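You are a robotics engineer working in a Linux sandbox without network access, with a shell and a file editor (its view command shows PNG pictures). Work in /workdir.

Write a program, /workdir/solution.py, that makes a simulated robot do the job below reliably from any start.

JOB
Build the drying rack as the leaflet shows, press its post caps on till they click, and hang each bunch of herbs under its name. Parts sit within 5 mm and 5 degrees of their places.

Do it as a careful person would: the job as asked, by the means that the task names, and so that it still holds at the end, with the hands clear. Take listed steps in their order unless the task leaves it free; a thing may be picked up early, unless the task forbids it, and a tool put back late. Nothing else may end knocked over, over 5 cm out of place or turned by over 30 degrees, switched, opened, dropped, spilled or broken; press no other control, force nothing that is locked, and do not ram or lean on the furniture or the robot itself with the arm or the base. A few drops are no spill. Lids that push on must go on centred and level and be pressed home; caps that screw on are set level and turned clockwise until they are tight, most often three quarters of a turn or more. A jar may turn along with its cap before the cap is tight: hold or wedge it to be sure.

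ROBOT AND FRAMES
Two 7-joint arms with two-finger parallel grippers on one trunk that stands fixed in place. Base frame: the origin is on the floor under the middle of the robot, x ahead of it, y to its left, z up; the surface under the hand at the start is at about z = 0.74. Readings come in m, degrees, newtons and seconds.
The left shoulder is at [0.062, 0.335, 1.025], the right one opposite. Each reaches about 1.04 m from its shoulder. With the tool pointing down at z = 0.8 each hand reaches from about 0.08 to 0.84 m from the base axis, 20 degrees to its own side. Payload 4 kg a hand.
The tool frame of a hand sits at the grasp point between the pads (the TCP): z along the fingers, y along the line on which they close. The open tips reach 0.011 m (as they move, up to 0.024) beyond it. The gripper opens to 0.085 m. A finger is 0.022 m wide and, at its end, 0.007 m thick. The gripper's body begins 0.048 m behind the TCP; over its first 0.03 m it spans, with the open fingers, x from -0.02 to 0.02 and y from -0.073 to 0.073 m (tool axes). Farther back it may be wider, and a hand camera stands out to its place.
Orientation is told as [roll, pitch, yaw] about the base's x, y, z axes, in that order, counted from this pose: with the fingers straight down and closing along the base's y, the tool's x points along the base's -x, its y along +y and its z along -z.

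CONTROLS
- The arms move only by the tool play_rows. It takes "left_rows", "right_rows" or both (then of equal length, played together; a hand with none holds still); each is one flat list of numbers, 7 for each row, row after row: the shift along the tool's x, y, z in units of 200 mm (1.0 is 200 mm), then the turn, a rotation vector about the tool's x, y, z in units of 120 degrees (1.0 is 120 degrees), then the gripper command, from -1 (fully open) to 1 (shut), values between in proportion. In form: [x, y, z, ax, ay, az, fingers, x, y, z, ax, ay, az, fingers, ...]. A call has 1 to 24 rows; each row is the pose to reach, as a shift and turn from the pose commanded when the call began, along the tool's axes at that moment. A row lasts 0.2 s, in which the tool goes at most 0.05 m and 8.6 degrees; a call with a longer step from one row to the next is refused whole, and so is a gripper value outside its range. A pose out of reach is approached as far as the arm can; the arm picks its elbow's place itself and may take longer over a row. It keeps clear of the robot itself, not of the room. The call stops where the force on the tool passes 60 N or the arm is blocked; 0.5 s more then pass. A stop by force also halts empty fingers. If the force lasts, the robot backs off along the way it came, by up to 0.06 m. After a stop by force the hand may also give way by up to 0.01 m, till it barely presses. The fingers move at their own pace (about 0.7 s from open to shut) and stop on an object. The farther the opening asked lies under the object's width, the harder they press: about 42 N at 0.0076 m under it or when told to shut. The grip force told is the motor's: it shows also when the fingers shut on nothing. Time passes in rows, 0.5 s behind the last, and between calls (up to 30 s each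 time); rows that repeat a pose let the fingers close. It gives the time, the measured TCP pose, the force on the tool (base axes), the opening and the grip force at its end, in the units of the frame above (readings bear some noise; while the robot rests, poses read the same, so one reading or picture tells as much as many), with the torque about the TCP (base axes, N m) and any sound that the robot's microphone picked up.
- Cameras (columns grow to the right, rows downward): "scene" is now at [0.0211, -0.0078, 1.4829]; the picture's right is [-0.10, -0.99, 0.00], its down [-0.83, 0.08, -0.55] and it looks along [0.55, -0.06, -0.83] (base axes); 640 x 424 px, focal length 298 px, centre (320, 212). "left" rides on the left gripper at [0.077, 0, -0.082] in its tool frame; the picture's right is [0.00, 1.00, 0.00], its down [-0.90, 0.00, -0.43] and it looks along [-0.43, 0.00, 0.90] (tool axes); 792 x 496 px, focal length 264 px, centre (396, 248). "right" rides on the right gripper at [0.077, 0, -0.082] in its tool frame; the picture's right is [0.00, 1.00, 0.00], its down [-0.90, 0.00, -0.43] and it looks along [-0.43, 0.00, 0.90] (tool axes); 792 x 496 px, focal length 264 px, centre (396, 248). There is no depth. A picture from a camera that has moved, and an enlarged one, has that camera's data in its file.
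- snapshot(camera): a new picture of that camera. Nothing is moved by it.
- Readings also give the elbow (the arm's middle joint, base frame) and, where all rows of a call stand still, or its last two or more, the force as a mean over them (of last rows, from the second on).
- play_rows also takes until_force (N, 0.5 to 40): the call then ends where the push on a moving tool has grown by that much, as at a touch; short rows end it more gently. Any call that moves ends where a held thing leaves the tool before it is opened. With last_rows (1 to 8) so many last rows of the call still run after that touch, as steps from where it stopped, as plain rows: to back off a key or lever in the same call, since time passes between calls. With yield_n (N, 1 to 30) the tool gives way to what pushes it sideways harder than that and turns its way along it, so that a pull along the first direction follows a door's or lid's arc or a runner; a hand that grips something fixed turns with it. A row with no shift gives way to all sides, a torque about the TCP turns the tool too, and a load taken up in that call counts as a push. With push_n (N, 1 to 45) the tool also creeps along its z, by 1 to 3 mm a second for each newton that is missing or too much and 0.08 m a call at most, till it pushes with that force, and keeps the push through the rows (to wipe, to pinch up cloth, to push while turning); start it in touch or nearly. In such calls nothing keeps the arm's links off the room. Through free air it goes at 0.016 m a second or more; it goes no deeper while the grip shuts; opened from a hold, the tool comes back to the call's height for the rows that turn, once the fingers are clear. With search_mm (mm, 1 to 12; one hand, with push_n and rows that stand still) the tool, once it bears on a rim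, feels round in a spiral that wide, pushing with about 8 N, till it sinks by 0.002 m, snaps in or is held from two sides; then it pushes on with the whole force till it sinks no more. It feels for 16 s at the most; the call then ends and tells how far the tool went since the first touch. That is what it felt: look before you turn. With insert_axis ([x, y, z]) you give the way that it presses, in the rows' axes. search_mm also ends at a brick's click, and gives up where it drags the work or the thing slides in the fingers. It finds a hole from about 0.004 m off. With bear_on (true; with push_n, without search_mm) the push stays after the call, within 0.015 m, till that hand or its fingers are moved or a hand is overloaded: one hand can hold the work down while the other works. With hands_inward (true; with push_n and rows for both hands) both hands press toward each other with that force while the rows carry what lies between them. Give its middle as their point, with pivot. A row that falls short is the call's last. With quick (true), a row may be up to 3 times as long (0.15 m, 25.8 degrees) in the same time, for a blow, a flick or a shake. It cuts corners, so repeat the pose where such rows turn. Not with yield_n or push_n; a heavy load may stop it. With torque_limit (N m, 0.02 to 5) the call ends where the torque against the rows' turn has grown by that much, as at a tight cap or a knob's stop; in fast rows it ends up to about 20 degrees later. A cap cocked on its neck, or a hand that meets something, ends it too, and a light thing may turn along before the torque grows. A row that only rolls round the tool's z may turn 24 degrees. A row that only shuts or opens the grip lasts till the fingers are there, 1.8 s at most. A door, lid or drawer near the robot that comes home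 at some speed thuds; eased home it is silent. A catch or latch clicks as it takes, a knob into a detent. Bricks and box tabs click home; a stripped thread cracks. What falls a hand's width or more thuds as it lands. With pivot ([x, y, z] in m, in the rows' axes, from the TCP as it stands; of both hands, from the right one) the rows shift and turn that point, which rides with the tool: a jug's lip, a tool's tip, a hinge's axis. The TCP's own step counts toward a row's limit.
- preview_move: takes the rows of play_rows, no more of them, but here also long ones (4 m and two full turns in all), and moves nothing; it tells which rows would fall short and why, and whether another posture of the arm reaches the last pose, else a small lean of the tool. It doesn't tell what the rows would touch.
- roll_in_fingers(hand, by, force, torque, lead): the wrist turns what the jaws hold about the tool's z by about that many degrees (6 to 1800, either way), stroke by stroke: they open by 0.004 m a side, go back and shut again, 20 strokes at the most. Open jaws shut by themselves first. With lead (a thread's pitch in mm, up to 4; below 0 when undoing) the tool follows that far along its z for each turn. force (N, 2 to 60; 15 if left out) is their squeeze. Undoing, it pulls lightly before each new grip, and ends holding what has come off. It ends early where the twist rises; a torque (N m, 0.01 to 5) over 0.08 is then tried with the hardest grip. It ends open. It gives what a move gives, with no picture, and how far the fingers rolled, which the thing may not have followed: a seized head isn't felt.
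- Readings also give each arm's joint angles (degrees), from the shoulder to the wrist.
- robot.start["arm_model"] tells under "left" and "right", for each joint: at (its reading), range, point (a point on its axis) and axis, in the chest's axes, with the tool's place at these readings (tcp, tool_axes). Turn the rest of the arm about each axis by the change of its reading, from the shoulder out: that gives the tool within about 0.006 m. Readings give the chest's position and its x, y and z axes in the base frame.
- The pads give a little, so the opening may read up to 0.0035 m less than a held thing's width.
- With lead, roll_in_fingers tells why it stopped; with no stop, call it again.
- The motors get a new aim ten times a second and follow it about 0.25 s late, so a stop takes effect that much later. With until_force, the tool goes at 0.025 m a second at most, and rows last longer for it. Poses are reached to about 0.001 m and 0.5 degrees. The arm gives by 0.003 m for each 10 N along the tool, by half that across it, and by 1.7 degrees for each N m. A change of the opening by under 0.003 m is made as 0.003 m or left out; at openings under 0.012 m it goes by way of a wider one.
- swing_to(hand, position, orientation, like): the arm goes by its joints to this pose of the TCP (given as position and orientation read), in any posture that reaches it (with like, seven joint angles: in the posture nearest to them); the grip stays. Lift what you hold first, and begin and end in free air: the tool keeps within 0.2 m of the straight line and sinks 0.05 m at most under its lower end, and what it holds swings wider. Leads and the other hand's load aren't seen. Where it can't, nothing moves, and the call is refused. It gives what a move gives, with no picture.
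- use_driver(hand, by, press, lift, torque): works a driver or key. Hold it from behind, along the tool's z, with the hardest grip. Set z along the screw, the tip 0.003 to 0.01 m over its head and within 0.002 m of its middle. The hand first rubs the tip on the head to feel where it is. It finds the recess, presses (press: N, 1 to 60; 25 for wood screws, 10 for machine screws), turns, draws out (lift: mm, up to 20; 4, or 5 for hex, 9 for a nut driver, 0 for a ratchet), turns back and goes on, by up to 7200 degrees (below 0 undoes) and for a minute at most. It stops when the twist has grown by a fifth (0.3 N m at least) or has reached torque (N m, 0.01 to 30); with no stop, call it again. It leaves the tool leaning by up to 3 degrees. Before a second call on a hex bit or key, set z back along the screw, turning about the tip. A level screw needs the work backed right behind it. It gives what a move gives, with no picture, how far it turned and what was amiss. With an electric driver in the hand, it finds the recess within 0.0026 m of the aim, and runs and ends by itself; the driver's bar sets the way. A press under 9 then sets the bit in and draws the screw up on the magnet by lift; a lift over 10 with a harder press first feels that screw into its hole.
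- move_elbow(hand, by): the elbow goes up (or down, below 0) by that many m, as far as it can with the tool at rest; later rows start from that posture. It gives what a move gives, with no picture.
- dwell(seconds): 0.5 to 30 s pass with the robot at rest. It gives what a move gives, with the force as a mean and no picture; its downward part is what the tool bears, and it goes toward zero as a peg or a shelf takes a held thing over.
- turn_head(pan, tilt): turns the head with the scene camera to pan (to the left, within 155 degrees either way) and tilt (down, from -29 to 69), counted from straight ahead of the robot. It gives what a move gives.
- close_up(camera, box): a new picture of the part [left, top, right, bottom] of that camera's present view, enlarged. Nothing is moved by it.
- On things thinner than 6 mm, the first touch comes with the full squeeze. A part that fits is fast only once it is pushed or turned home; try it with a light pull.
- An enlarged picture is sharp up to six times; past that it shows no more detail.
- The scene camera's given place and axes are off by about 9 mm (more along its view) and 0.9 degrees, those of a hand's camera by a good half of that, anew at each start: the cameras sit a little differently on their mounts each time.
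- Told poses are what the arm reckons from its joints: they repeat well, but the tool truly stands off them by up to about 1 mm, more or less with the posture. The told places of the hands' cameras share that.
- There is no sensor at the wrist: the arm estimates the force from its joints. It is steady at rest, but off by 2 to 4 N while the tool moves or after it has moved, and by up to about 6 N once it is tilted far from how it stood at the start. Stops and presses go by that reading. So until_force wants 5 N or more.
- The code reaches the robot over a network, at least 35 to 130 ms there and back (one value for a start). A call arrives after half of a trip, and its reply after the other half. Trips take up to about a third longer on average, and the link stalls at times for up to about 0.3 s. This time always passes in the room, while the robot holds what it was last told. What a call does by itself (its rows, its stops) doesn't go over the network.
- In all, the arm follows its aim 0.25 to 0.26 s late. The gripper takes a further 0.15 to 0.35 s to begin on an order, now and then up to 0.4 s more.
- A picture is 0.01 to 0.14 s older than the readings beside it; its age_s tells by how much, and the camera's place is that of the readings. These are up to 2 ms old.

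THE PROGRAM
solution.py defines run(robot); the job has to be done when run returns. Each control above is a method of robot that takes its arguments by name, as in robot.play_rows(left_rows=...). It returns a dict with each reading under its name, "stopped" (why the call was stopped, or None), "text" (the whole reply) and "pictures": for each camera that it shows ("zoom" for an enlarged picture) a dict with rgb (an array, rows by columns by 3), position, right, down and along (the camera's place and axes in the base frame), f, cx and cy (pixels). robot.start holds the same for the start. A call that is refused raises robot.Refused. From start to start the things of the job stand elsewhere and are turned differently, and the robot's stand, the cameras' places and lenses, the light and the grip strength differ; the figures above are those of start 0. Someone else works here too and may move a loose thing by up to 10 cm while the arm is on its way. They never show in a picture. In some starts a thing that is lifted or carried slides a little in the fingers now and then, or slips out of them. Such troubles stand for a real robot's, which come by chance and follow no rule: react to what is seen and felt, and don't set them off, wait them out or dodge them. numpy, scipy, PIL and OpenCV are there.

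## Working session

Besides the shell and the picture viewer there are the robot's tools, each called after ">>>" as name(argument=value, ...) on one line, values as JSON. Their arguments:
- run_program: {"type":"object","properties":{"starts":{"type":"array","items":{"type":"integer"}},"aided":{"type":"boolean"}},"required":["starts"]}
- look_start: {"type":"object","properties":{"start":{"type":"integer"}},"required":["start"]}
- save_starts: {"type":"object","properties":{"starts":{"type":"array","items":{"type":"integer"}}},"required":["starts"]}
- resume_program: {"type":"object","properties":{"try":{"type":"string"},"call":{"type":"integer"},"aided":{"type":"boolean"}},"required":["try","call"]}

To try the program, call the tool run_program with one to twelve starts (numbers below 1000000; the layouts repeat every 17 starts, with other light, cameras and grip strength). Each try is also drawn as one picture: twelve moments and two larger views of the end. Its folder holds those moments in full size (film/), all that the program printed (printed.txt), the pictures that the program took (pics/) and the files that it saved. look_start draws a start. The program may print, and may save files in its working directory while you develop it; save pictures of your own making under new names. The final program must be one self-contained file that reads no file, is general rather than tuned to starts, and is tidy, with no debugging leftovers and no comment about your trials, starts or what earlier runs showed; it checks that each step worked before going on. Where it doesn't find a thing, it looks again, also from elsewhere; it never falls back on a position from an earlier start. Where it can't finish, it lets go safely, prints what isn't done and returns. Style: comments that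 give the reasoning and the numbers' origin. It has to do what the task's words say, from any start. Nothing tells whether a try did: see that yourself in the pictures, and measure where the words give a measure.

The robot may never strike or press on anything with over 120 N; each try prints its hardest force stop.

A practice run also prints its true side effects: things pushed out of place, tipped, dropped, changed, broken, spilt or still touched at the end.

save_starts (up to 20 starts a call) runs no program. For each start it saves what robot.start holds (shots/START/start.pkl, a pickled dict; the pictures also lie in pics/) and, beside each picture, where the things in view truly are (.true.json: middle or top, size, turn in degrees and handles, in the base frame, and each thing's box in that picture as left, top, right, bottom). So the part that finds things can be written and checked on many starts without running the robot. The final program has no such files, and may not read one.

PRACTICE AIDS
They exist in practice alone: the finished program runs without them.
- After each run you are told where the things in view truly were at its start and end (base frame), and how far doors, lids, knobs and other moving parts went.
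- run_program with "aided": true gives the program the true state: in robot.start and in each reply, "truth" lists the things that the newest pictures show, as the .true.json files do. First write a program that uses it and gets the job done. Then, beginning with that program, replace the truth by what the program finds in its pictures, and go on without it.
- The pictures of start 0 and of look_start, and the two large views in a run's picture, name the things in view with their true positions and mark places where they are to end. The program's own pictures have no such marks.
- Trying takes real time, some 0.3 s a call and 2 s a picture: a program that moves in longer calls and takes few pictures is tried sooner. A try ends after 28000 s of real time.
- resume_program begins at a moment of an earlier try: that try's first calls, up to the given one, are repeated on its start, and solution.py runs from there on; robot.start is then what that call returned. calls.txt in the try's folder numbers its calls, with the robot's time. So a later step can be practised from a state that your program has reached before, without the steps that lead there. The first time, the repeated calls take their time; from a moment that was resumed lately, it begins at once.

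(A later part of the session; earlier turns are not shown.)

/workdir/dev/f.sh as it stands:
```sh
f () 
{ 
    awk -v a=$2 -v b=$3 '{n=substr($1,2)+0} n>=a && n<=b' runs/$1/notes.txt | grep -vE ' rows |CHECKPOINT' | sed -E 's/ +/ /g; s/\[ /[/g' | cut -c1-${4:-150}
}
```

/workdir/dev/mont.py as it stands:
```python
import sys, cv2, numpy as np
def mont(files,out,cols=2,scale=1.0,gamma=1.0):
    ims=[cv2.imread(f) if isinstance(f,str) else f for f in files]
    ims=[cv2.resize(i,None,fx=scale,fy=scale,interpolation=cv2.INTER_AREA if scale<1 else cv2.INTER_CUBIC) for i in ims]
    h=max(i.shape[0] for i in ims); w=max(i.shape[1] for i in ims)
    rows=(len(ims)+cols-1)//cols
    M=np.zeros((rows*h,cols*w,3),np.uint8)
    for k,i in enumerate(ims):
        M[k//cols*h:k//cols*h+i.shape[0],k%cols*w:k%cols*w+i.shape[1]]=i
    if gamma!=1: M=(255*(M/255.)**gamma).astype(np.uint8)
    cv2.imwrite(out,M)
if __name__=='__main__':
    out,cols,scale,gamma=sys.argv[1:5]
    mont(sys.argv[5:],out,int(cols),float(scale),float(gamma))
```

View /workdir/pics/m.png

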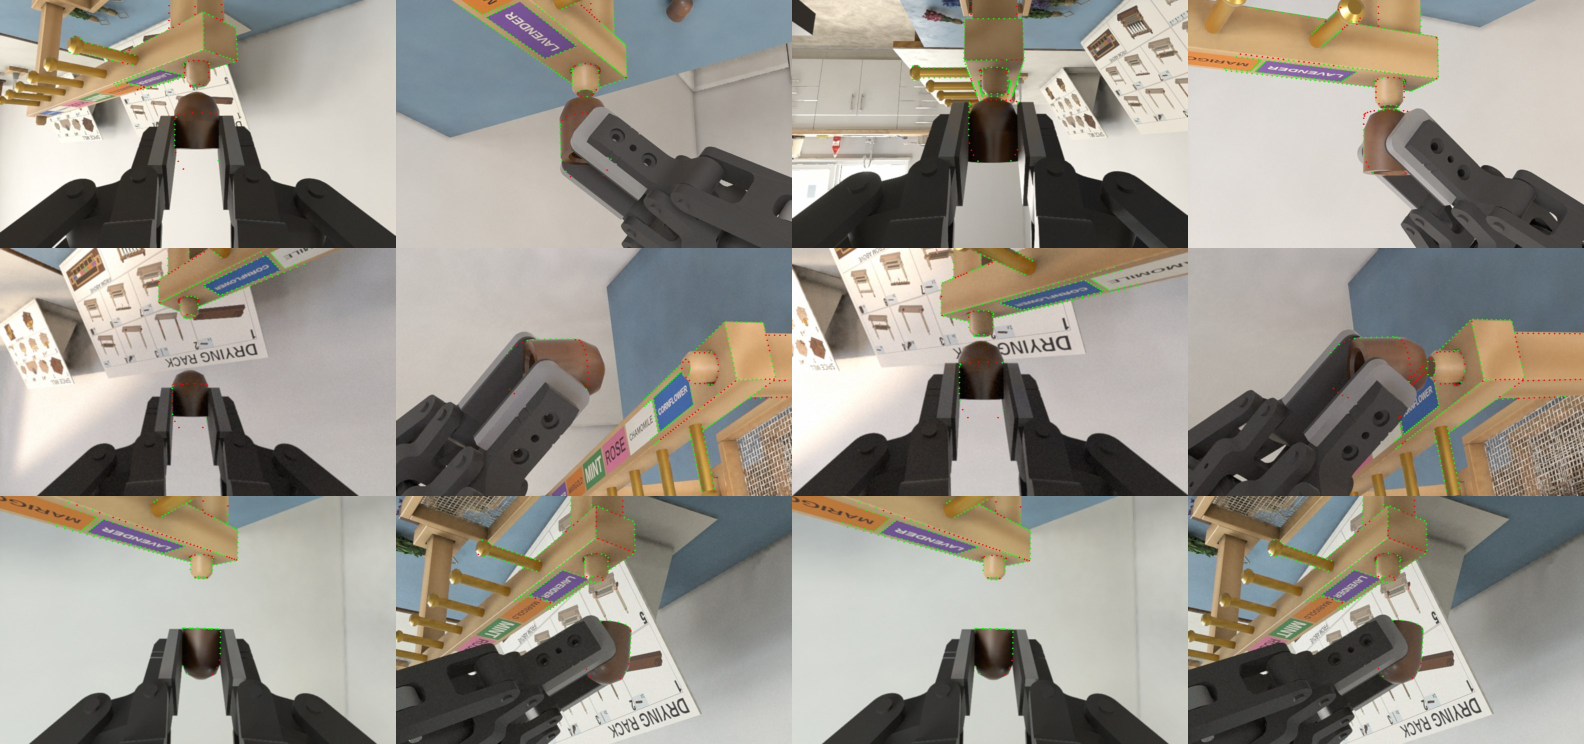

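```bash
cd /workdir && cat > dev/stats.py <<'E'
import sys,glob,re,collections,numpy as np
M=collections.defaultdict(list);C=collections.defaultdict(list);R=collections.defaultdict(list)
for pat in sys.argv[1:]:
  for f in glob.glob(f'/workdir/runs/{pat}_start*/notes.txt'):
    k=None
    for l in open(f):
        w=l.split()
        if len(w)<4: continue
        if w[2]=='took': k=w[3]
        if w[2]=='measure': M[k].append(float(w[4])); R[k].append(float(w[5]))
        if w[2]=='confirm': C[w[3]].append((float(w[5]),float(w[4])))
for k in M: print('measure',k,len(M[k]),np.sort(M[k])[:7],np.median(M[k]),'rack',np.sort(R[k])[:4])
for k in C: print('confirm',k,len(C[k]),sorted(C[k])[:7])
E
python3 dev/stats.py 019 020
```

```text
measure post 100 [0.76 0.79 0.79 0.81 0.82 0.82 0.82] 0.91 rack [0.36 0.45 0.47 0.47]
measure key 195 [0.61 0.65 0.66 0.68 0.68 0.68 0.7 ] 0.78 rack [0.46 0.48 0.51 0.54]
measure screen 118 [0.63 0.63 0.64 0.64 0.65 0.65 0.65] 0.72 rack [0.61 0.62 0.63 0.64]
measure rail 58 [0.68 0.71 0.72 0.72 0.73 0.73 0.74] 0.76 rack [0.55 0.67 0.67 0.67]
measure cap 161 [0.28 0.3  0.38 0.4  0.41 0.41 0.41] 0.8 rack [0.57 0.67 0.7  0.71]
measure bunch 195 [0.53 0.55 0.57 0.59 0.6  0.61 0.61] 0.71 rack [0.57 0.59 0.6  0.6 ]
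confirm bunch 127 [(0.56, 0.65), (0.58, 0.74), (0.63, 0.73), (0.67, 0.79), (0.68, 0.76), (0.7, 0.84), (0.7, 0.84)]
confirm rail 46 [(0.86, 0.9), (0.86, 0.9), (0.87, 0.88), (0.88, 0.9), (0.89, 0.89), (0.89, 0.91), (0.89, 0.91)]
confirm base 20 [(0.67, 0.83), (0.69, 0.84), (0.71, 0.0), (0.74, 0.87), (0.74, 0.87), (0.74, 0.87), (0.77, 0.84)]
confirm post 55 [(0.0, 0.0), (0.87, 0.91), (0.89, 0.83), (0.89, 0.94), (0.9, 0.94), (0.91, 0.95), (0.92, 0.9)]
confirm key 109 [(0.77, 0.87), (0.77, 0.87), (0.78, 0.88), (0.79, 0.88), (0.81, 0.88), (0.81, 0.9), (0.82, 0.68)]
confirm screen 58 [(0.35, 0.27), (0.73, 0.86), (0.77, 0.87), (0.79, 0.8), (0.8, 0.83), (0.8, 0.88), (0.81, 0.91)]
confirm cap 85 [(0.09, 0.06), (0.15, 0.58), (0.19, 0.56), (0.2, 0.53), (0.22, 0.61), (0.28, 0.55), (0.28, 0.61)]
```

```bash
cd /workdir && . dev/f.sh; f 020_start22 512 612 130 | grep -vE 'pressing|aim|pushed' | tail -32; python3 dev/mont.py pics/m.png 4 0.6 1 $(ls runs/020_start22/film/* | tail -4)
```

```text
[555 968s] holds the left cap 0.91 75 0.9 [0.22 0.36 0.24 0.23 0.01 0.09]
[555 968s] fill the right cap left 3.6 [0.51 0.6 0.75]
[559 979s] confirm cap 0.72 0.43 46 [0.21 -0.15 0.89 -0. 0.47 0. ]
[562 985s] took cap 20.8 21.2 [-0.3 -1.5 2.6]
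[563 985s] confirm cap 0.61 0.22 36 [1.17 0.12 -1.83 -0. -2.76 -0. ]
[564 988s] swing left 3 [1.1 54.7 11.5 84.7 38.2 63. -131.8] to [43.24 25.9 16.67 82.7 -32.43 31.5 -149.3 ] 0.03
[568 999s] watch 52 [-0.95 0.32 -0.02]
[569 999s] rack 0 0.56 743 [-1.82 1.45 -0.36 -0.02 -0.08 -0.3 ]
[571 999s] measure 2 0.41 0.79 263 [-1.4 0.19 1.96 -0.18 14.5 0.22] [0.39 0.74 -0.29 -0.22 -0.06 -0.33] [-0.53 -0.59 -0.3 ]
[575 1004s] measure 2 0.3 0.9 396 [0.08 -0.09 0.35 0.01 -0.06 0.03] [0.04 0.17 0.06 0.01 0.05 -0.04] [-0.67 -0.54 -0.3 ]
[576 1007s] TROUBLE the cap can't be made out in the fingers
[577 1011s] swing left 3 [6. 30.3 -37.4 100.6 -49.1 -7.4 -118. ] to [47.85 23.85 22.94 99.99 -97.63 19.2 -85.09] 0.1
[581 1022s] watch 48 [-0.95 0.32 -0.02]
[582 1022s] rack 0 0.59 745 [-3.15 1.05 0.16 0.22 0.07 0.07]
[584 1022s] measure 2 0.28 0.85 292 [0.76 0.02 0.97 -0.07 1.34 0.08] [-0.16 0.21 0.13 -0.01 0.02 -0.03] [-0.66 -0.51 -0.33]
[585 1025s] TROUBLE the cap can't be made out in the fingers
[585 1025s] aside cap 33 6.65 [0.5 0.53 0.75]
[592 1051s] confirm cap 0.58 0.15 46 [-1.62 -0.05 2.98 -0. -1.91 -0. ]
[592 1051s] fill the right cap left 5.44 [0.5 0.53 0.75]
[592 1051s] swing left 2 [36.3 48. 54.3 111.5 -14. 30. -68.2] to [26.75 43.7 19.41 116.62 57.88 38.35 -143.34] 0.3
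[597 1059s] confirm cap 0.74 0.48 46 [-0.33 -0.47 5.45 0. 2.66 0. ]
[600 1066s] took cap 22.1 21.4 [0.2 -1.4 2.6]
[601 1066s] confirm cap 0.65 0.3 43 [-0.46 -0.09 -1.06 -0. 3.41 0. ]
[602 1068s] swing left 3 [22.3 46.1 23.5 114.5 57.8 34.4 -139.6] to [52.06 26.29 25.9 83.76 -30.55 29.78 -149.03] 0.07
[603 1071s] REPLY stopped (left hand): the held thing left the tool; the commanded pose is now the measured one | stopped (left ha
[604 1075s] REPLY heard: pop
[605 1076s] TROUBLE the cap slipped out of the left hand
[607 1086s] TROUBLE the right arm fell short of its way (None)
[608 1087s] TROUBLE the right arm fell short of its way (None)
[610 1088s] cap [0.55 0.42 0.3 ]
[610 1088s] TROUBLE no hand can get at the right cap
[610 1088s] TROUBLE no hand can get at the right cap
```

View /workdir/pics/m.png

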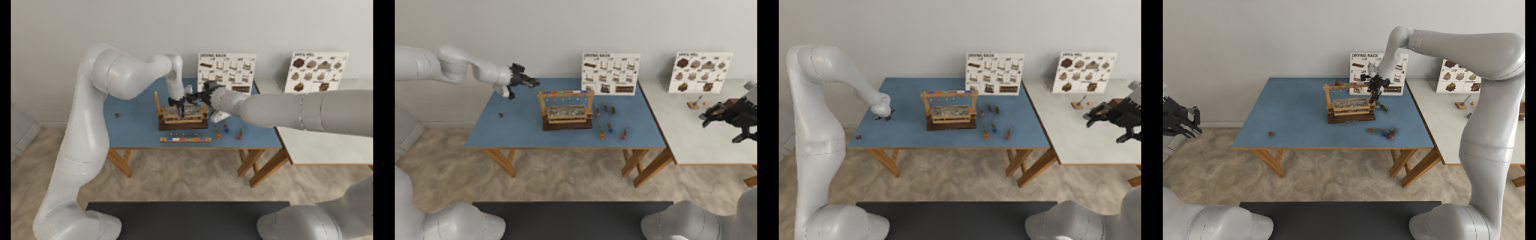

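```bash
cd /workdir && wc -l src/* && cat src/50_hand.py
```

```text
    79 src/10_geom.py
   122 src/20_shape.py
   167 src/25_parts.py
   229 src/30_fit.py
   230 src/35_find.py
   115 src/40_kin.py
    52 src/45_clear.py
   326 src/50_hand.py
    91 src/55_holds.py
   162 src/60_bench.py
   268 src/70_handling.py
    52 src/75_site.py
    90 src/76_rack.py
   199 src/78_fitting.py
   283 src/80_build.py
  2465 total
# ---------------------------------------------------------------- the robot

DOWN = turn(Y, 180)  # the tool at orientation [0, 0, 0]
OPEN = 0.085
# Where the cameras are told to ride on the tools: the mean of many readings, as one is 0.5 mm off.
RIDES = {name: shift(0.077, 0, z) @ turn(Y, -25.48) @ turn(Z, 90) for name, z in (("left", -0.0807), ("right", -0.0816))}


class Trouble(Exception):
    """A step did not go as planned."""


class NoWay(Trouble):
    """An arm can't get where it should."""


class Body:
    """The robot with its latest readings, and the last sound that it heard."""

    def __init__(self, robot):
        self.robot, self.reading, self.sound = robot, robot.start, ""
        self.hands = [Hand(self, "left"), Hand(self, "right")]
        self.scene = Camera(self, "scene")

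    @property
    def clicked(self):
        return "snap" in self.sound or "click" in self.sound

    def call(self, control, **arguments):
        try:
            reply = getattr(self.robot, control)(**arguments)
        except self.robot.Refused as refusal:
            raise NoWay(f"{control} was refused ({refusal})") from refusal
        if "time" in reply:  # a picture comes without readings
            self.reading, self.sound = reply, str(reply.get("heard") or self.sound)
            for hand in self.hands:
                hand.tool = hand.read_tool()
        return reply


class Camera:
    """A camera on a hand or on the head, with the correction of its told place."""

    def __init__(self, body, name, hand=None):
        self.body, self.name, self.hand = body, name, hand
        self.mount = np.eye(4)
        self.table = None  # the bare table's colour in this camera
        self.first = View(self, body.robot.start["pictures"][name])
        self.told = RIDES[name] if hand else self.first.T

    def carrier(self):
        return self.hand.tool if self.hand else np.eye(4)

    @property
    def on_tool(self):
        return self.told @ self.mount

    def place(self):
        return self.carrier() @ self.on_tool

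    def correct(self, change, views):
        self.mount = self.mount @ change
        for view in views:
            if view.camera is self:
                view.T = view.T @ change

    def look(self, points=None):
        """A new view: the whole picture, or as enlarged as will still show the points."""
        whole, box = self.first.size, None
        if points is not None:
            uv = np.clip(self.first.project(points, self.place())[0], 0, whole)
            size = whole * max((np.ptp(uv, axis=0) / whole).max() * 1.1, 1 / 6)  # sharp up to six times
            if size[0] < 0.8 * whole[0]:
                corner = np.clip((uv.min(0) + uv.max(0) - size) / 2, 0, whole - size)
                box = [int(v) for v in np.r_[corner, corner + size]]
        reply = self.body.call("close_up", camera=self.name, box=box) if box else self.body.call("snapshot", camera=self.name)
        picture = reply["pictures"]["zoom" if box else self.name]
        if self.hand:  # a picture tells the hand's pose more finely than a reading does
            self.hand.tool = camera_pose(picture) @ inv(self.told)
        else:
            self.told = camera_pose(picture)
        return View(self, picture, self.mount, self.blocked())

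    def blocked(self):
        """A test for what the robot hides from this camera as it stands now."""
        balls = np.vstack([h.limbs(h.q)[0] if h is self.hand else h.balls(h.q, False)[0] for h in self.body.hands])
        if not self.hand:
            return lambda points, eye: behind(balls, points, eye)
        into, fingers = inv(self.hand.tool), finger_boxes(self.hand.width)
        return lambda points, eye: behind(balls, points, eye) | hidden(fingers, apply(into, points), apply(into, eye))


class Hand:
    """One arm with its gripper. load is the part it holds, grip that part's pose in the tool
    frame, and gripped the opening that was read on it."""

    def __init__(self, body, name):
        self.body, self.name = body, name
        start = body.reading
        self.chain = Chain(start["arm_model"][name], pose(start["chest position"], np.array(start["chest axes"]).T))
        self.side = np.sign(self.chain.shoulder[1])
        self.opening, self.load, self.grip, self.gripped = OPEN, None, None, 0.0
        self.tool = self.read_tool()
        self.camera = Camera(body, name, self)
        # Its parking places beside the shoulder, near and far, and the room that it takes at the far one.
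        self.parks = [shift(x, y * self.side, z) @ turn(Z, 180 + yaw * self.side) @ DOWN
                      for x, y, z, yaw in ((0.32, 0.52, 1.08, 45), (0.1, 0.72, 1.12, 80))]
        self.parked = Obstacles([], self.balls(self.chain.postures(self.parks[1])[0])[0])

    def read(self, what):
        return np.array(self.body.reading[f"{self.name}_{what}"])

    def read_tool(self):
        R = Rotation.from_euler("xyz", self.read("orientation"), degrees=True).as_matrix()
        return pose(self.read("position"), R) @ DOWN

    @property
    def q(self):
        return self.read("joint angles")

    @property
    def width(self):
        return float(self.read("width"))

    @property
    def emptied(self):
        """Whether its load has slipped out, so that the fingers have closed further."""
        return self.load is not None and self.width < self.gripped - 3.5 * MM

    @property
    def other(self):
        return self.body.hands[self is self.body.hands[0]]

    def limbs(self, q):
        """Upper arm and forearm as balls, for each posture."""
        shoulder, elbow, wrist = self.chain.forward(q)[1][:, [1, 3, 5]].transpose(1, 0, 2)
        centres = [a + t * (b - a) for a, b, count in ((shoulder, elbow, 6), (elbow, wrist, 5))
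                   for t in np.arange(1, count + 1) / count]
        return np.concatenate([np.stack(centres, axis=1), np.full((len(elbow), len(centres), 1), 0.062)], axis=2)

    def bulk(self, opening):
        """The gripper with what it holds, or else opened that far, as balls in the tool frame."""
        if not self.load:
            return hand_balls(opening)
        return np.vstack([hand_balls(self.width), placed(self.load.kind.balls, self.grip)[0]])

    def balls(self, q, loaded=True):
        """The whole arm as balls, for each posture."""
        balls = self.bulk(max(self.width, self.opening)) if loaded else hand_balls(max(self.width, self.opening))
        return np.concatenate([self.limbs(q), placed(balls, self.chain.forward(q)[0])], axis=1)

    # ---- moves along a given way

    def play(self, poses, **options):
        """One call's rows through these poses of the TCP. Returns why it stopped, or None."""
        moves = [untwist(inv(self.tool) @ T) for T in poses]
        rows = [[*(x[:3] / 0.2), *(np.degrees(x[3:]) / 120), 1 - 2 * self.opening / OPEN] for x in moves]
        stopped = self.body.call("play_rows", **{f"{self.name}_rows": np.ravel(rows).tolist()}, **options)["stopped"]
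        if self.emptied:
            raise Trouble(f"the {self.load.kind.name} slipped out of the {self.name} hand")
        # Readings scatter more than the arm does, so a short move is mostly taken on trust.
        miss = (poses[-1] - self.tool)[:3, 3]
        if not stopped and np.linalg.norm(miss) < 2.5 * MM:
            self.tool = pose(miss * max(0, 0.8 - np.linalg.norm(moves[-1][:3]) / 0.1)) @ self.tool
        return stopped

    def follow(self, poses, step=0.045, degrees=8.0):
        """Goes through poses in free air, by at most these steps a row."""
        for rows in paced([self.tool] + list(poses), step, degrees):
            stopped = self.play(rows)
            if stopped or stride(self.tool, rows[-1], 0.01, 3) > 1:
                raise Trouble(f"the {self.name} arm fell short of its way ({stopped})")

    def go(self, T, step=0.025):
        self.follow([T], step, 6.0)

    def hone(self, T, points=np.zeros((1, 3)), tolerance=0.3 * MM):
        """Goes to T, and corrects until these points of the tool frame are where they belong. The
        wrist has 0.6 degrees of play, so a smaller turn is made up for by a shift where that will do."""
        for _ in range(5):
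            errors = apply(T, points) - apply(self.tool, points)
            if apart(self.tool, T)[1] > 0.7 or np.linalg.norm(errors[0] - errors[-1]) > 3 * tolerance:
                self.go(T, 0.01)
            elif np.linalg.norm(errors.mean(0)) > tolerance:
                self.go(pose(errors.mean(0)) @ self.tool, 0.01)

    def feel(self, move, force, step=1.5 * MM):
        """Creeps by move, or until the push grows by force. Tells whether it met something. A stop
        takes 0.25 s, so at 1.5 mm a row the arm (0.3 mm per N) presses some 6 N harder."""
        poses = straight([self.tool, pose(move) @ self.tool], step, 2)[1:]
        return any(self.play(poses[i:i + 24], until_force=force) for i in range(0, len(poses), 24))

    def press(self, way, most):
        """Presses along way, aiming 3 mm (3 to 9 N) further each time, till something clicks or the
        push has reached most. Then it takes back what the arm has given, so that nothing springs."""
        unloaded, start = self.read("wrist_force"), self.read("position")
        for aim in np.arange(3, 46, 3) * MM:
            self.play([pose(3 * MM * way) @ self.tool])
            note("pressing", (unloaded - self.read("wrist_force")) @ way, self.body.sound)  # dev
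            if self.body.clicked or (unloaded - self.read("wrist_force")) @ way > most:
                break
        self.play([pose(((self.read("position") - start) @ way - aim) * way) @ self.tool])

    def grope(self, way):
        """Presses along way and feels round in a spiral till the load sinks in."""
        self.play([self.tool], push_n=10, search_mm=4, insert_axis=(way @ self.tool[:3, :3]).tolist())

    def fingers(self, opening):
        """Opens or shuts the fingers; a single row lasts till they are there."""
        self.opening = float(np.clip(opening, 0, OPEN))
        self.play([self.tool])

    def let_go(self):
        """Opens the fingers by 5 mm a side and draws the hand back along them."""
        part, self.load = self.load, None
        part.T = self.tool @ self.grip
        self.fingers(self.gripped + 0.01)
        self.go(self.tool @ shift(z=-0.07), 0.015)

    # ---- moves by a way of its own

    def ways(self, poses, obstacles):
        """Postures at the first pose from which straight moves reach the others, with their strains."""
        q = self.chain.postures(poses[0])[:10] if self.chain.stretch(poses) < 1 else []
        return self.usable(q, poses, obstacles) if len(q) else (np.zeros((0, 7)), np.zeros(0))

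    def ease(self, poses, obstacles):
        """What it costs the arm to get to the first pose and on to the others; infinite if it can't."""
        goals, strains = self.ways(poses, obstacles)
        return np.min(strains + np.linalg.norm(goals - self.q, axis=1) / 150, initial=np.inf)

    def usable(self, q, poses, obstacles):
        steps, strain = self.chain.trace(q, straight(poses))
        clear = obstacles.gap(self.limbs(steps.reshape(-1, 7))).reshape(len(steps), -1).min(0) > 0.005
        clear &= self.other.parked.gap(self.balls(steps[0], False)) > 0.025
        strain = strain + (steps[0, :, 5] < 0)  # to bend the wrist the other way takes a swing
        good = clear & np.isfinite(strain)
        return np.atleast_2d(q)[good], strain[good]

    def route(self, goal, obstacles, margin):
        """Postures that lead clear of the obstacles to the goal when joined by even turns of the
        joints, or None. They are picked from postures above both ends and nearer the robot."""
        ends = np.array([self.q, goal])
        mixed = ends[0] + np.array([0, 0, 0.3, 0.5, 0.7, 1, 1])[:, None] * (ends[1] - ends[0])
        seeds, targets = [], []
        for q, T in zip(mixed[1:-1], self.chain.forward(mixed[1:-1])[0]):
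            for back, out, up in itertools.product((0, 0.1, 0.2), (0, 0.15), (0, 0.07, 0.15, 0.25, 0.35)):
                seeds.append(q)
                targets.append(shift(-back, out * self.side, up) @ T)
        vias, arrived = self.chain.solve(np.array(targets), seeds)
        gaps = obstacles.gap(self.balls(ends))
        vias = vias[arrived & np.isfinite(self.chain.strain(vias)) & (obstacles.gap(self.balls(vias)) > 0.03)]
        nodes = np.vstack([ends, vias])
        places = self.chain.forward(nodes)[0][:, :3, 3]
        lengths = cdist(nodes, nodes) + 200 * cdist(places, places) + 15  # degrees; a corner costs 15
        checked = set()
        for _ in range(150):
            before = dijkstra(lengths, indices=0, return_predecessors=True)[1]
            chain = [1]
            while before[chain[-1]] >= 0:
                chain.append(before[chain[-1]])
            if chain[-1] != 0:
                return None
            for a, b in zip(chain, chain[1:]):
                if (a, b) not in checked:
                    path = joint_path(nodes[[a, b]])
                    # The margin all along, but no more near an end than that end has itself.
                    near = cdist(self.chain.forward(path)[0][:, :3, 3], places[:2])
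                    if (obstacles.gap(self.balls(path)) < np.minimum(margin, (gaps - 2 * MM + near / 4).min(1))).any():
                        lengths[a, b] = lengths[b, a] = np.inf
                        break
                    checked.add((a, b))
            else:
                return nodes[chain[::-1]]
        return None

    def travel(self, poses, obstacles):
        """Goes round the obstacles to the first pose, in a posture fit for straight moves to the others."""
        goals, strains = self.ways(poses, obstacles)
        order = np.argsort(strains + np.linalg.norm(goals - self.q, axis=1) / 150)[:2]
        for margin in (0.025, 0.012):
            routes = [nodes for nodes in (self.route(goals[i], obstacles, margin) for i in order) if nodes is not None]
            if routes:
                break
        else:
            raise NoWay(f"the {self.name} arm finds no way")
        for nodes in routes:
            tools = list(self.chain.forward(joint_path(nodes))[0][1:-1]) + poses[:1]
            # Rows leave the elbow to the arm; they will do if it then arrives as fit as planned.
            steps, strain = self.chain.trace(self.q, tools)
            then = self.usable(steps[-1], poses, obstacles)[1]
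            clear = obstacles.gap(self.limbs(steps[:, 0])).min() > 0.005
            if np.isfinite(strain[0]) and clear and len(then) and then[0] < strains[order[0]] + 0.8:
                note("rows", self.name, len(nodes), "to", steps[-1, 0], "strain", then[0], strains[order[0]])  # dev
                return self.follow(tools)
        note("swing", self.name, len(routes[0]), self.q, "to", routes[0][-1], strains[order[0]])  # dev
        for q in routes[0][1:]:
            self.swing(q)
        self.go(poses[0])

    def swing(self, goal):
        """Turns the joints evenly to a posture, by up to 70 degrees at a time and by less where
        that is refused. It doesn't stop with the wrist straight, where a pose leaves the posture open."""
        stops = [q for q in joint_path(np.array([self.q, goal]), 10)[1:-1] if abs(q[5]) > 12] + [goal]
        count = len(stops)
        while stops:
            count = min(count, max(1, sum(np.abs(q - self.q).max() <= 70 for q in stops)))
            T = self.chain.forward(stops[count - 1])[0][0] @ DOWN
            angles = Rotation.from_matrix(T[:3, :3]).as_euler("xyz", degrees=True)
            try:
                self.body.call("swing_to", hand=self.name, position=T[:3, 3].tolist(), orientation=angles.tolist(),
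                               like=stops[count - 1].tolist())
            except NoWay:
                if count == 1:
                    raise
                count //= 2
            else:
                stops, count = stops[count:], len(stops)


def joint_path(nodes, step=4):
    """Postures at most step degrees apart along even turns from node to node."""
    parts = [np.linspace(a, b, int(np.abs(b - a).max() / step) + 2)[1:] for a, b in zip(nodes, nodes[1:])]
    return np.vstack([nodes[:1]] + parts)
```

```bash
cd /workdir && cat src/55_holds.py src/60_bench.py
```

```text
# ---------------------------------------------------------------- how the parts are held, and where they go

class Hold:
    """How a kind of part is held. places are (point between the pads in mm, closing axis or None
    for a round part, width in mm); spare ones are for a part that lies out of the others' reach.
    For building it in, the fingers must lean towards the part's axis along by (least, best, most)
    degrees. camera is what it costs to have the camera on the side that this axis points to, and
    on the other. The tips stay floor mm above the table."""

    def __init__(self, places, along, lean, camera=(0, 0), floor=1.2, spare=()):
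        self.places = [(*place, 0) for place in places] + [(*place, 2) for place in spare]
        self.along, self.lean, self.camera, self.floor = along, lean, camera, floor * MM

    def grips(self, T, level):
        """Every way to take a part that lies at T, as (its pose in the tool frame, width, what it
        costs if the part is only to be moved)."""
        for point, axis, width, cost in self.places:
            if axis is not None:
                closings = [T[:3, :3] @ axis]
            else:
                closings = [unit(np.cross(T[:3, 2], Z))] if abs(T[2, 2]) < 0.7 else [X, Y, unit(X + Y), unit(X - Y)]
            p = apply(T, np.array(point) * MM)
            for closing, flip, lean in itertools.product(closings, (0, 180), np.arange(-45, 46, 7.5)):
                if abs(closing[2]) < 0.3:
                    tool = turn(Z, heading(closing) + 90 + flip) @ DOWN @ turn(Y, lean)
                    ahead = tool[:3, 2]
                    lowest = level + self.floor + 11 * MM * np.hypot(*ahead[:2])  # a leaning pad's corner dips
                    tool[:3, 3] = p + ahead * (min(0.01, (lowest - p[2]) / ahead[2]) - tip_reach(width * MM))
                    yield inv(tool) @ T, width * MM, cost + (lean / 20) ** 2

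    def awkwardness(self, grip):
        """How ill a grip suits building the part in; infinite if it won't do."""
        side, _, ahead = grip[:3, :3] @ self.along
        least, best, most = self.lean
        lean = np.degrees(np.arcsin(np.clip(ahead, -1, 1)))
        return ((lean - best) / 20) ** 2 + self.camera[int(side < 0)] if least <= lean <= most else np.inf


# The leans keep the hand off the rack and let its camera see the joint.
HOLDS = {
    BASE: Hold([((x, 0, 27), axis, 44) for x in (-POST_X, POST_X) for axis in (X, Y)], X, (-90, 0, 90), floor=20.5),
    POST: Hold([((0, 0, 118), axis, 20) for axis in (X, Y)], -Z, (20, 38, 48), (0, np.inf)),
    KEY: Hold([((0, -17, 0), X, 20), ((0, -17, 0), Z, 12)], Y, (18, 30, 40), (np.inf, 0), spare=[((0, 6, 0), Y, 71)]),
    SCREEN: Hold([((0, y, 8), Y, 8) for y in (-41, 41)], X, (-16, 0, 16), floor=5),
    RAIL: Hold([((0, 0, 9), Y, 24)], X, (-25, 0, 25), floor=2),
    CAP: Hold([((0, 0, 15), None, 22)], -Z, (25, 40, 62), (0, 0.7), spare=[((0, 0, 14), Z, 28)]),
    BUNCH: Hold([((0, 0, -28), None, 12)], -Z, (-10, 12, 35), (0.7, 0)),
}


# For each kind: the parts that it meets; how far in (mm) it has to be for a picture to tell that it
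# has found its joint; and how far short of home it may be let go, since some drop the rest of the way.
FITS = {POST: ((BASE,), 8, 3), KEY: ((BASE, POST), 7, 2.2), SCREEN: ((POST,), 42, 4),
        RAIL: ((POST,), 10, 3), CAP: ((POST, RAIL), 4, 1.5), BUNCH: ((RAIL,), 8, 2)}


class Seat:
    """A place in the rack, in mm. The part goes the last depth mm along way, first meeting the
    rack at the joints, and is then lowered by drop. It may be turned by any of turns about axis."""

    def __init__(self, name, kind, place, way, depth, joints, turns=(0, 180), axis=Z, drop=0.0):
        self.name, self.kind, self.T, self.way = name, kind, pose(np.array(place) * MM), way
        self.depth, self.joints, self.drop = depth * MM, np.array(joints) * MM, drop * MM
        self.turns = [turn(axis, angle) for angle in turns]
        self.hosts, self.entry, self.slack = FITS[kind][0], FITS[kind][1] * MM, FITS[kind][2] * MM

    def before(self, distance):
        """The part's pose in the rack's frame, that far short of the end of its way in."""
        return pose(self.drop * Z - distance * self.way) @ self.T


def leaflet():
    """The seats in the leaflet's order."""
    sides = (("left", -POST_X), ("right", POST_X))
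    top, shoulder = SOCKET_FLOOR + POST_TIP, SOCKET_FLOOR + POST_SHOULDER
    tips = [(x, 0, top) for _, x in sides]
    seats = [Seat(f"the {side} post", POST, (x, 0, SOCKET_FLOOR), -Z, SOCKET_TOP - SOCKET_FLOOR, [(x, 0, SOCKET_TOP)])
             for side, x in sides]
    for name, z in zip(("lower", "upper"), SOCKET_FLOOR + np.array(KEY_HOLES)):
        seats += [Seat(f"the {name} {side} key", KEY, (x, -10, z), Y, 42, [(x, -10, z)], axis=Y) for side, x in sides]
        seats.append(Seat(f"the {name} screen", SCREEN, (0, 0, z + 6), -Z, top - z - 6, tips))
    seats.append(Seat("the rail", RAIL, (0, 0, shoulder), -Z, top - shoulder, tips, turns=(0,)))
    z = shoulder + RAIL_HEIGHT
    seats += [Seat(f"the {side} cap", CAP, (x, 0, z), -Z, top - z, [(x, 0, top)], range(0, 360, 45)) for side, x in sides]
    # The leaflet has the loops 29 mm before the rail's middle line. A loop's top corner comes to
    # rest on the peg when its middle is 7.8 mm under the peg's axis.
    z = shoulder + RAIL_HEIGHT / 2
    return seats + [Seat(f"the bunch for peg {i + 1}", BUNCH, (x, -29, z - 7.8), Y, PEG_TIP - 29, [(x, -PEG_TIP, z)], drop=7.8)
                    for i, x in enumerate(map(peg_x, range(6)))]


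# ---------------------------------------------------------------- the table and what lies on it

# The robot's own trunk with its deck, and the mast that carries its head.
TRUNK = np.array([[(-0.2, -0.42, 0), (0.13, 0.42, 0.89)], [(-0.1, -0.08, 0), (0.08, 0.08, 1.6)]])


class Part:
    """One part of the kit at the pose T. Once it is built in, seat is its pose in the rack's frame."""

    def __init__(self, kind, T):
        self.kind, self.T, self.seat = kind, T, None
        self.colour = None    # of a bunch's flowers, or of each of the rail's labels
        self.tried = []       # the hands and grips by which it has been taken where it lies
        self.fittings = 0     # how often it has been offered to the rack in its present grip
        self.balked = []      # the hands that have failed to build it in
        self.checked = False  # for the base: whether its front has been told from its back

    @property
    def middle(self):
        return apply(self.T, self.kind.middle)


class Bench:
    """What is known of the table and the parts."""

    def __init__(self, body):
        self.body, self.parts, self.level = body, [], TABLE
        self.plan = self.top = None  # a grid over the table, and the cells where its top is open
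        self.reserved = []           # the room that each seat of the rack will take, as (boxes, pose)
        self.furniture = []          # as (boxes, pose) too
        self.last_seen = None        # where the part lost last had been

    def lose(self, part):
        self.parts.remove(part)
        self.last_seen = part.middle

    def of(self, kind):
        return [p for p in self.parts if p.kind is kind]

    def resting(self, without=()):
        held = [hand.load for hand in self.body.hands]
        return [p for p in self.parts if p not in held and p not in without]

    def shapes(self, without=()):
        return [(p.kind.shape, p.T) for p in self.resting(without)]

    def carried(self):
        return [(hand.load.kind.shape, hand.tool @ hand.grip) for hand in self.body.hands if hand.load]

    def obstacles(self, without=(), arm=None, balls=(), later=0):
        """The furniture and the parts, with an arm or other balls if given, and with the first
        seats of the rack as if they were filled."""
        things = [(p.kind.bulk, p.T) for p in self.resting(without)] + [(TRUNK, np.eye(4))] + self.furniture
        return Obstacles(things + self.reserved[:later], arm.balls(arm.q)[0] if arm else balls)

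    def covered(self, parts, margin):
        mask = np.zeros(self.plan.shape, bool)
        for part in parts:
            mask |= self.plan.outline(part.kind, part.T, margin)
        return mask

    def bare(self, views, plan):
        """The cells in wide stretches (50 cm2) of bare table."""
        mask = colours(views, plan.points(self.level), of="things").reshape(plan.shape) < 0.3
        patches = label(binary_opening(mask, iterations=2))[0]
        mask = (patches > 0) & (np.bincount(patches.ravel())[patches] * plan.cell ** 2 > 0.005)
        if not mask.any():
            raise Trouble("no table is in view")
        return mask

    def sketch(self, view):
        """Takes the table's corners from a view of the head camera. Until the parts are known,
        all that lies on it counts as 50 mm high, and its back as taken by the leaflet."""
        plan = Plan((0.15, -1.0), (1.4, 1.0), 5 * MM)
        lo, hi = np.percentile(plan.point(np.argwhere(self.bare([view], plan))), (0.3, 99.7), axis=0)
        self.plan = Plan(lo - 0.04, hi + 0.04, 3 * MM)
        self.furniture = [(np.array([[(lo[0], -2, 0), (2, 2, self.level + 0.05)], [(hi[0], -2, 0), (2, 2, 2)],
                                     [(lo[0] + 0.4, -2, 0), (2, (lo[1] + hi[1]) / 2, self.level + 0.26)]]), np.eye(4))]
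        return lo, hi

    def furnish(self, views):
        """Takes the open table top from the hands' views. What ends it short of the wall is the
        leaflet, which becomes a row of boxes. It is 0.31 m tall and leans back by over 30 degrees."""
        plan = self.plan
        seen = self.bare(views, plan) | self.covered(self.parts, 5 * MM)
        taken = binary_opening(hull(seen) & ~seen, np.ones((15, 15)))  # patches over 45 mm wide
        self.top = hull(seen) & (np.cumsum(taken, axis=0) == 0)
        ends = np.where(self.top, np.arange(plan.shape[0])[:, None], 0).max(0)
        front, wall = plan.point(np.argwhere(self.top).min(0))[0], plan.point((ends.max(), 0))[0]
        # The finger tips have to come close to the table, so its box ends 8 mm lower.
        self.furniture = [(np.array([[(front, -2, 0), (2, 2, self.level - 8 * MM)], [(wall, -2, 0), (2, 2, 2)]]), np.eye(4))]
        for i, strip in enumerate(np.array_split(np.flatnonzero(self.top.sum(0) > 0.3 / plan.cell), 48)):
            (x, y0, _), (_, y1, _) = plan.point([(ends[strip].min(), strip[0]), (0, strip[-1] + 1)])
            if x < wall - 0.03:  # the first reaches on over the next table, which has a leaflet too
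                box = [(0, y0 if i else -2, 0), (0.2, y1, 0.33)]
                self.furniture.append((np.array([box]), shift(x, 0, self.level) @ turn(Y, 28)))

    def things(self, views):
        """A map of how surely something lies on each cell, apart from the rack."""
        standing = [(p.kind.shape, p.T) for p in self.resting() if p.seat is not None]
        things = colours(views, self.plan.points(self.level + 0.01), standing, "things").reshape(self.plan.shape)
        return np.where(self.top, np.nan_to_num(things, nan=0.3), np.nan).astype(np.float32)

    def missing(self):
        return [kind for kind in KINDS if len(self.of(kind)) < kind.count]

    def search(self, views, tumbled=False):
        """Looks in these views for the parts that are missing; tumbled ones may lie on any side."""
        things = self.things(views)
        for kind in self.missing():
            things[self.covered(self.resting(), 4 * MM)] = 0.3
            rests = kind.rests if tumbled else kind.rests[:1]
            for T in spot(kind, rests, views, self.plan, things, self.level, self.shapes(), kind.count - len(self.of(kind))):
                part = Part(kind, T)
                part.colour = flowers(T, views) if kind is BUNCH else labels(T, views) if kind is RAIL else None
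                self.parts.append(part)

    def calibrate(self, views, parts, mm):
        """Fits parts and cameras together. A hand's camera may only turn about its TCP, since it is
        already set on the pads."""
        cameras = {v.camera: Guess(None, np.eye(4), spread(0.3, 0.25), inv(v.camera.on_tool)) for v in views}
        guesses = [lying(p.kind, p.T, mm, mm / 3, 1.5) for p in parts]
        fit(guesses, views, self.shapes(parts), cameras)
        for camera, guess in cameras.items():
            camera.mount = camera.mount @ guess.T
            note("camera", camera.name, untwist(camera.mount) / spread(1, 1), np.array([g.share for g in guesses]))  # dev
        for part, guess in zip(parts, guesses):
            part.T = guess.T
        self.level = np.median([apply(p.T, p.kind.corners)[:, 2].min() for p in parts])

    def take_stock(self, views):
        """Finds the kit in the hands' first views, and by it their cameras' places."""
        for hand in self.body.hands:
            hand.camera.correct(calibrate_on_pads(hand.camera, views), views)
        for view in views:
            tones(view)
        for camera, change in reconcile(views, self.plan.points(self.level + 8 * MM)[::3]).items():
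            camera.correct(change, views)
            note("rough", camera.name, untwist(camera.mount) / spread(1, 1))  # dev
        self.top = hull(self.bare(views, self.plan))
        things = self.things(views)
        rough = []
        for kind in (BASE, SCREEN):
            poses = [place @ kind.rests[0] for place in candidates(kind, kind.rests[0], self.plan, things, self.level, 4)]
            rough += [Part(kind, T) for T in sorted(poses, key=lambda T: -likeness(kind, T, views))[:kind.count]]
        if not rough:
            raise Trouble("no kit is in view")
        self.calibrate(views, rough, 3.0)
        self.search(views)
        self.calibrate(views, [p for p in self.parts if p.kind.length > 0.2] or rough, 1.0)

    def confirm(self, part, views):
        """Fits a lying part anew, and tells whether it is still there. Its edges show that even
        where glare takes its colour."""
        score, guess = settle(part.kind, part.T, views, self.shapes([part]), 2.0, 1.0 if part.kind.length > 0.2 else 5.0)
        note("confirm", part.kind.name, score, guess.share, guess.shown, untwist(inv(part.T) @ guess.T) / spread(1, 1))  # dev
        there = score > LIKELY or (guess.share > 0.6 and guess.shown > 30)
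        if there:
            part.T = guess.T
        return there
```

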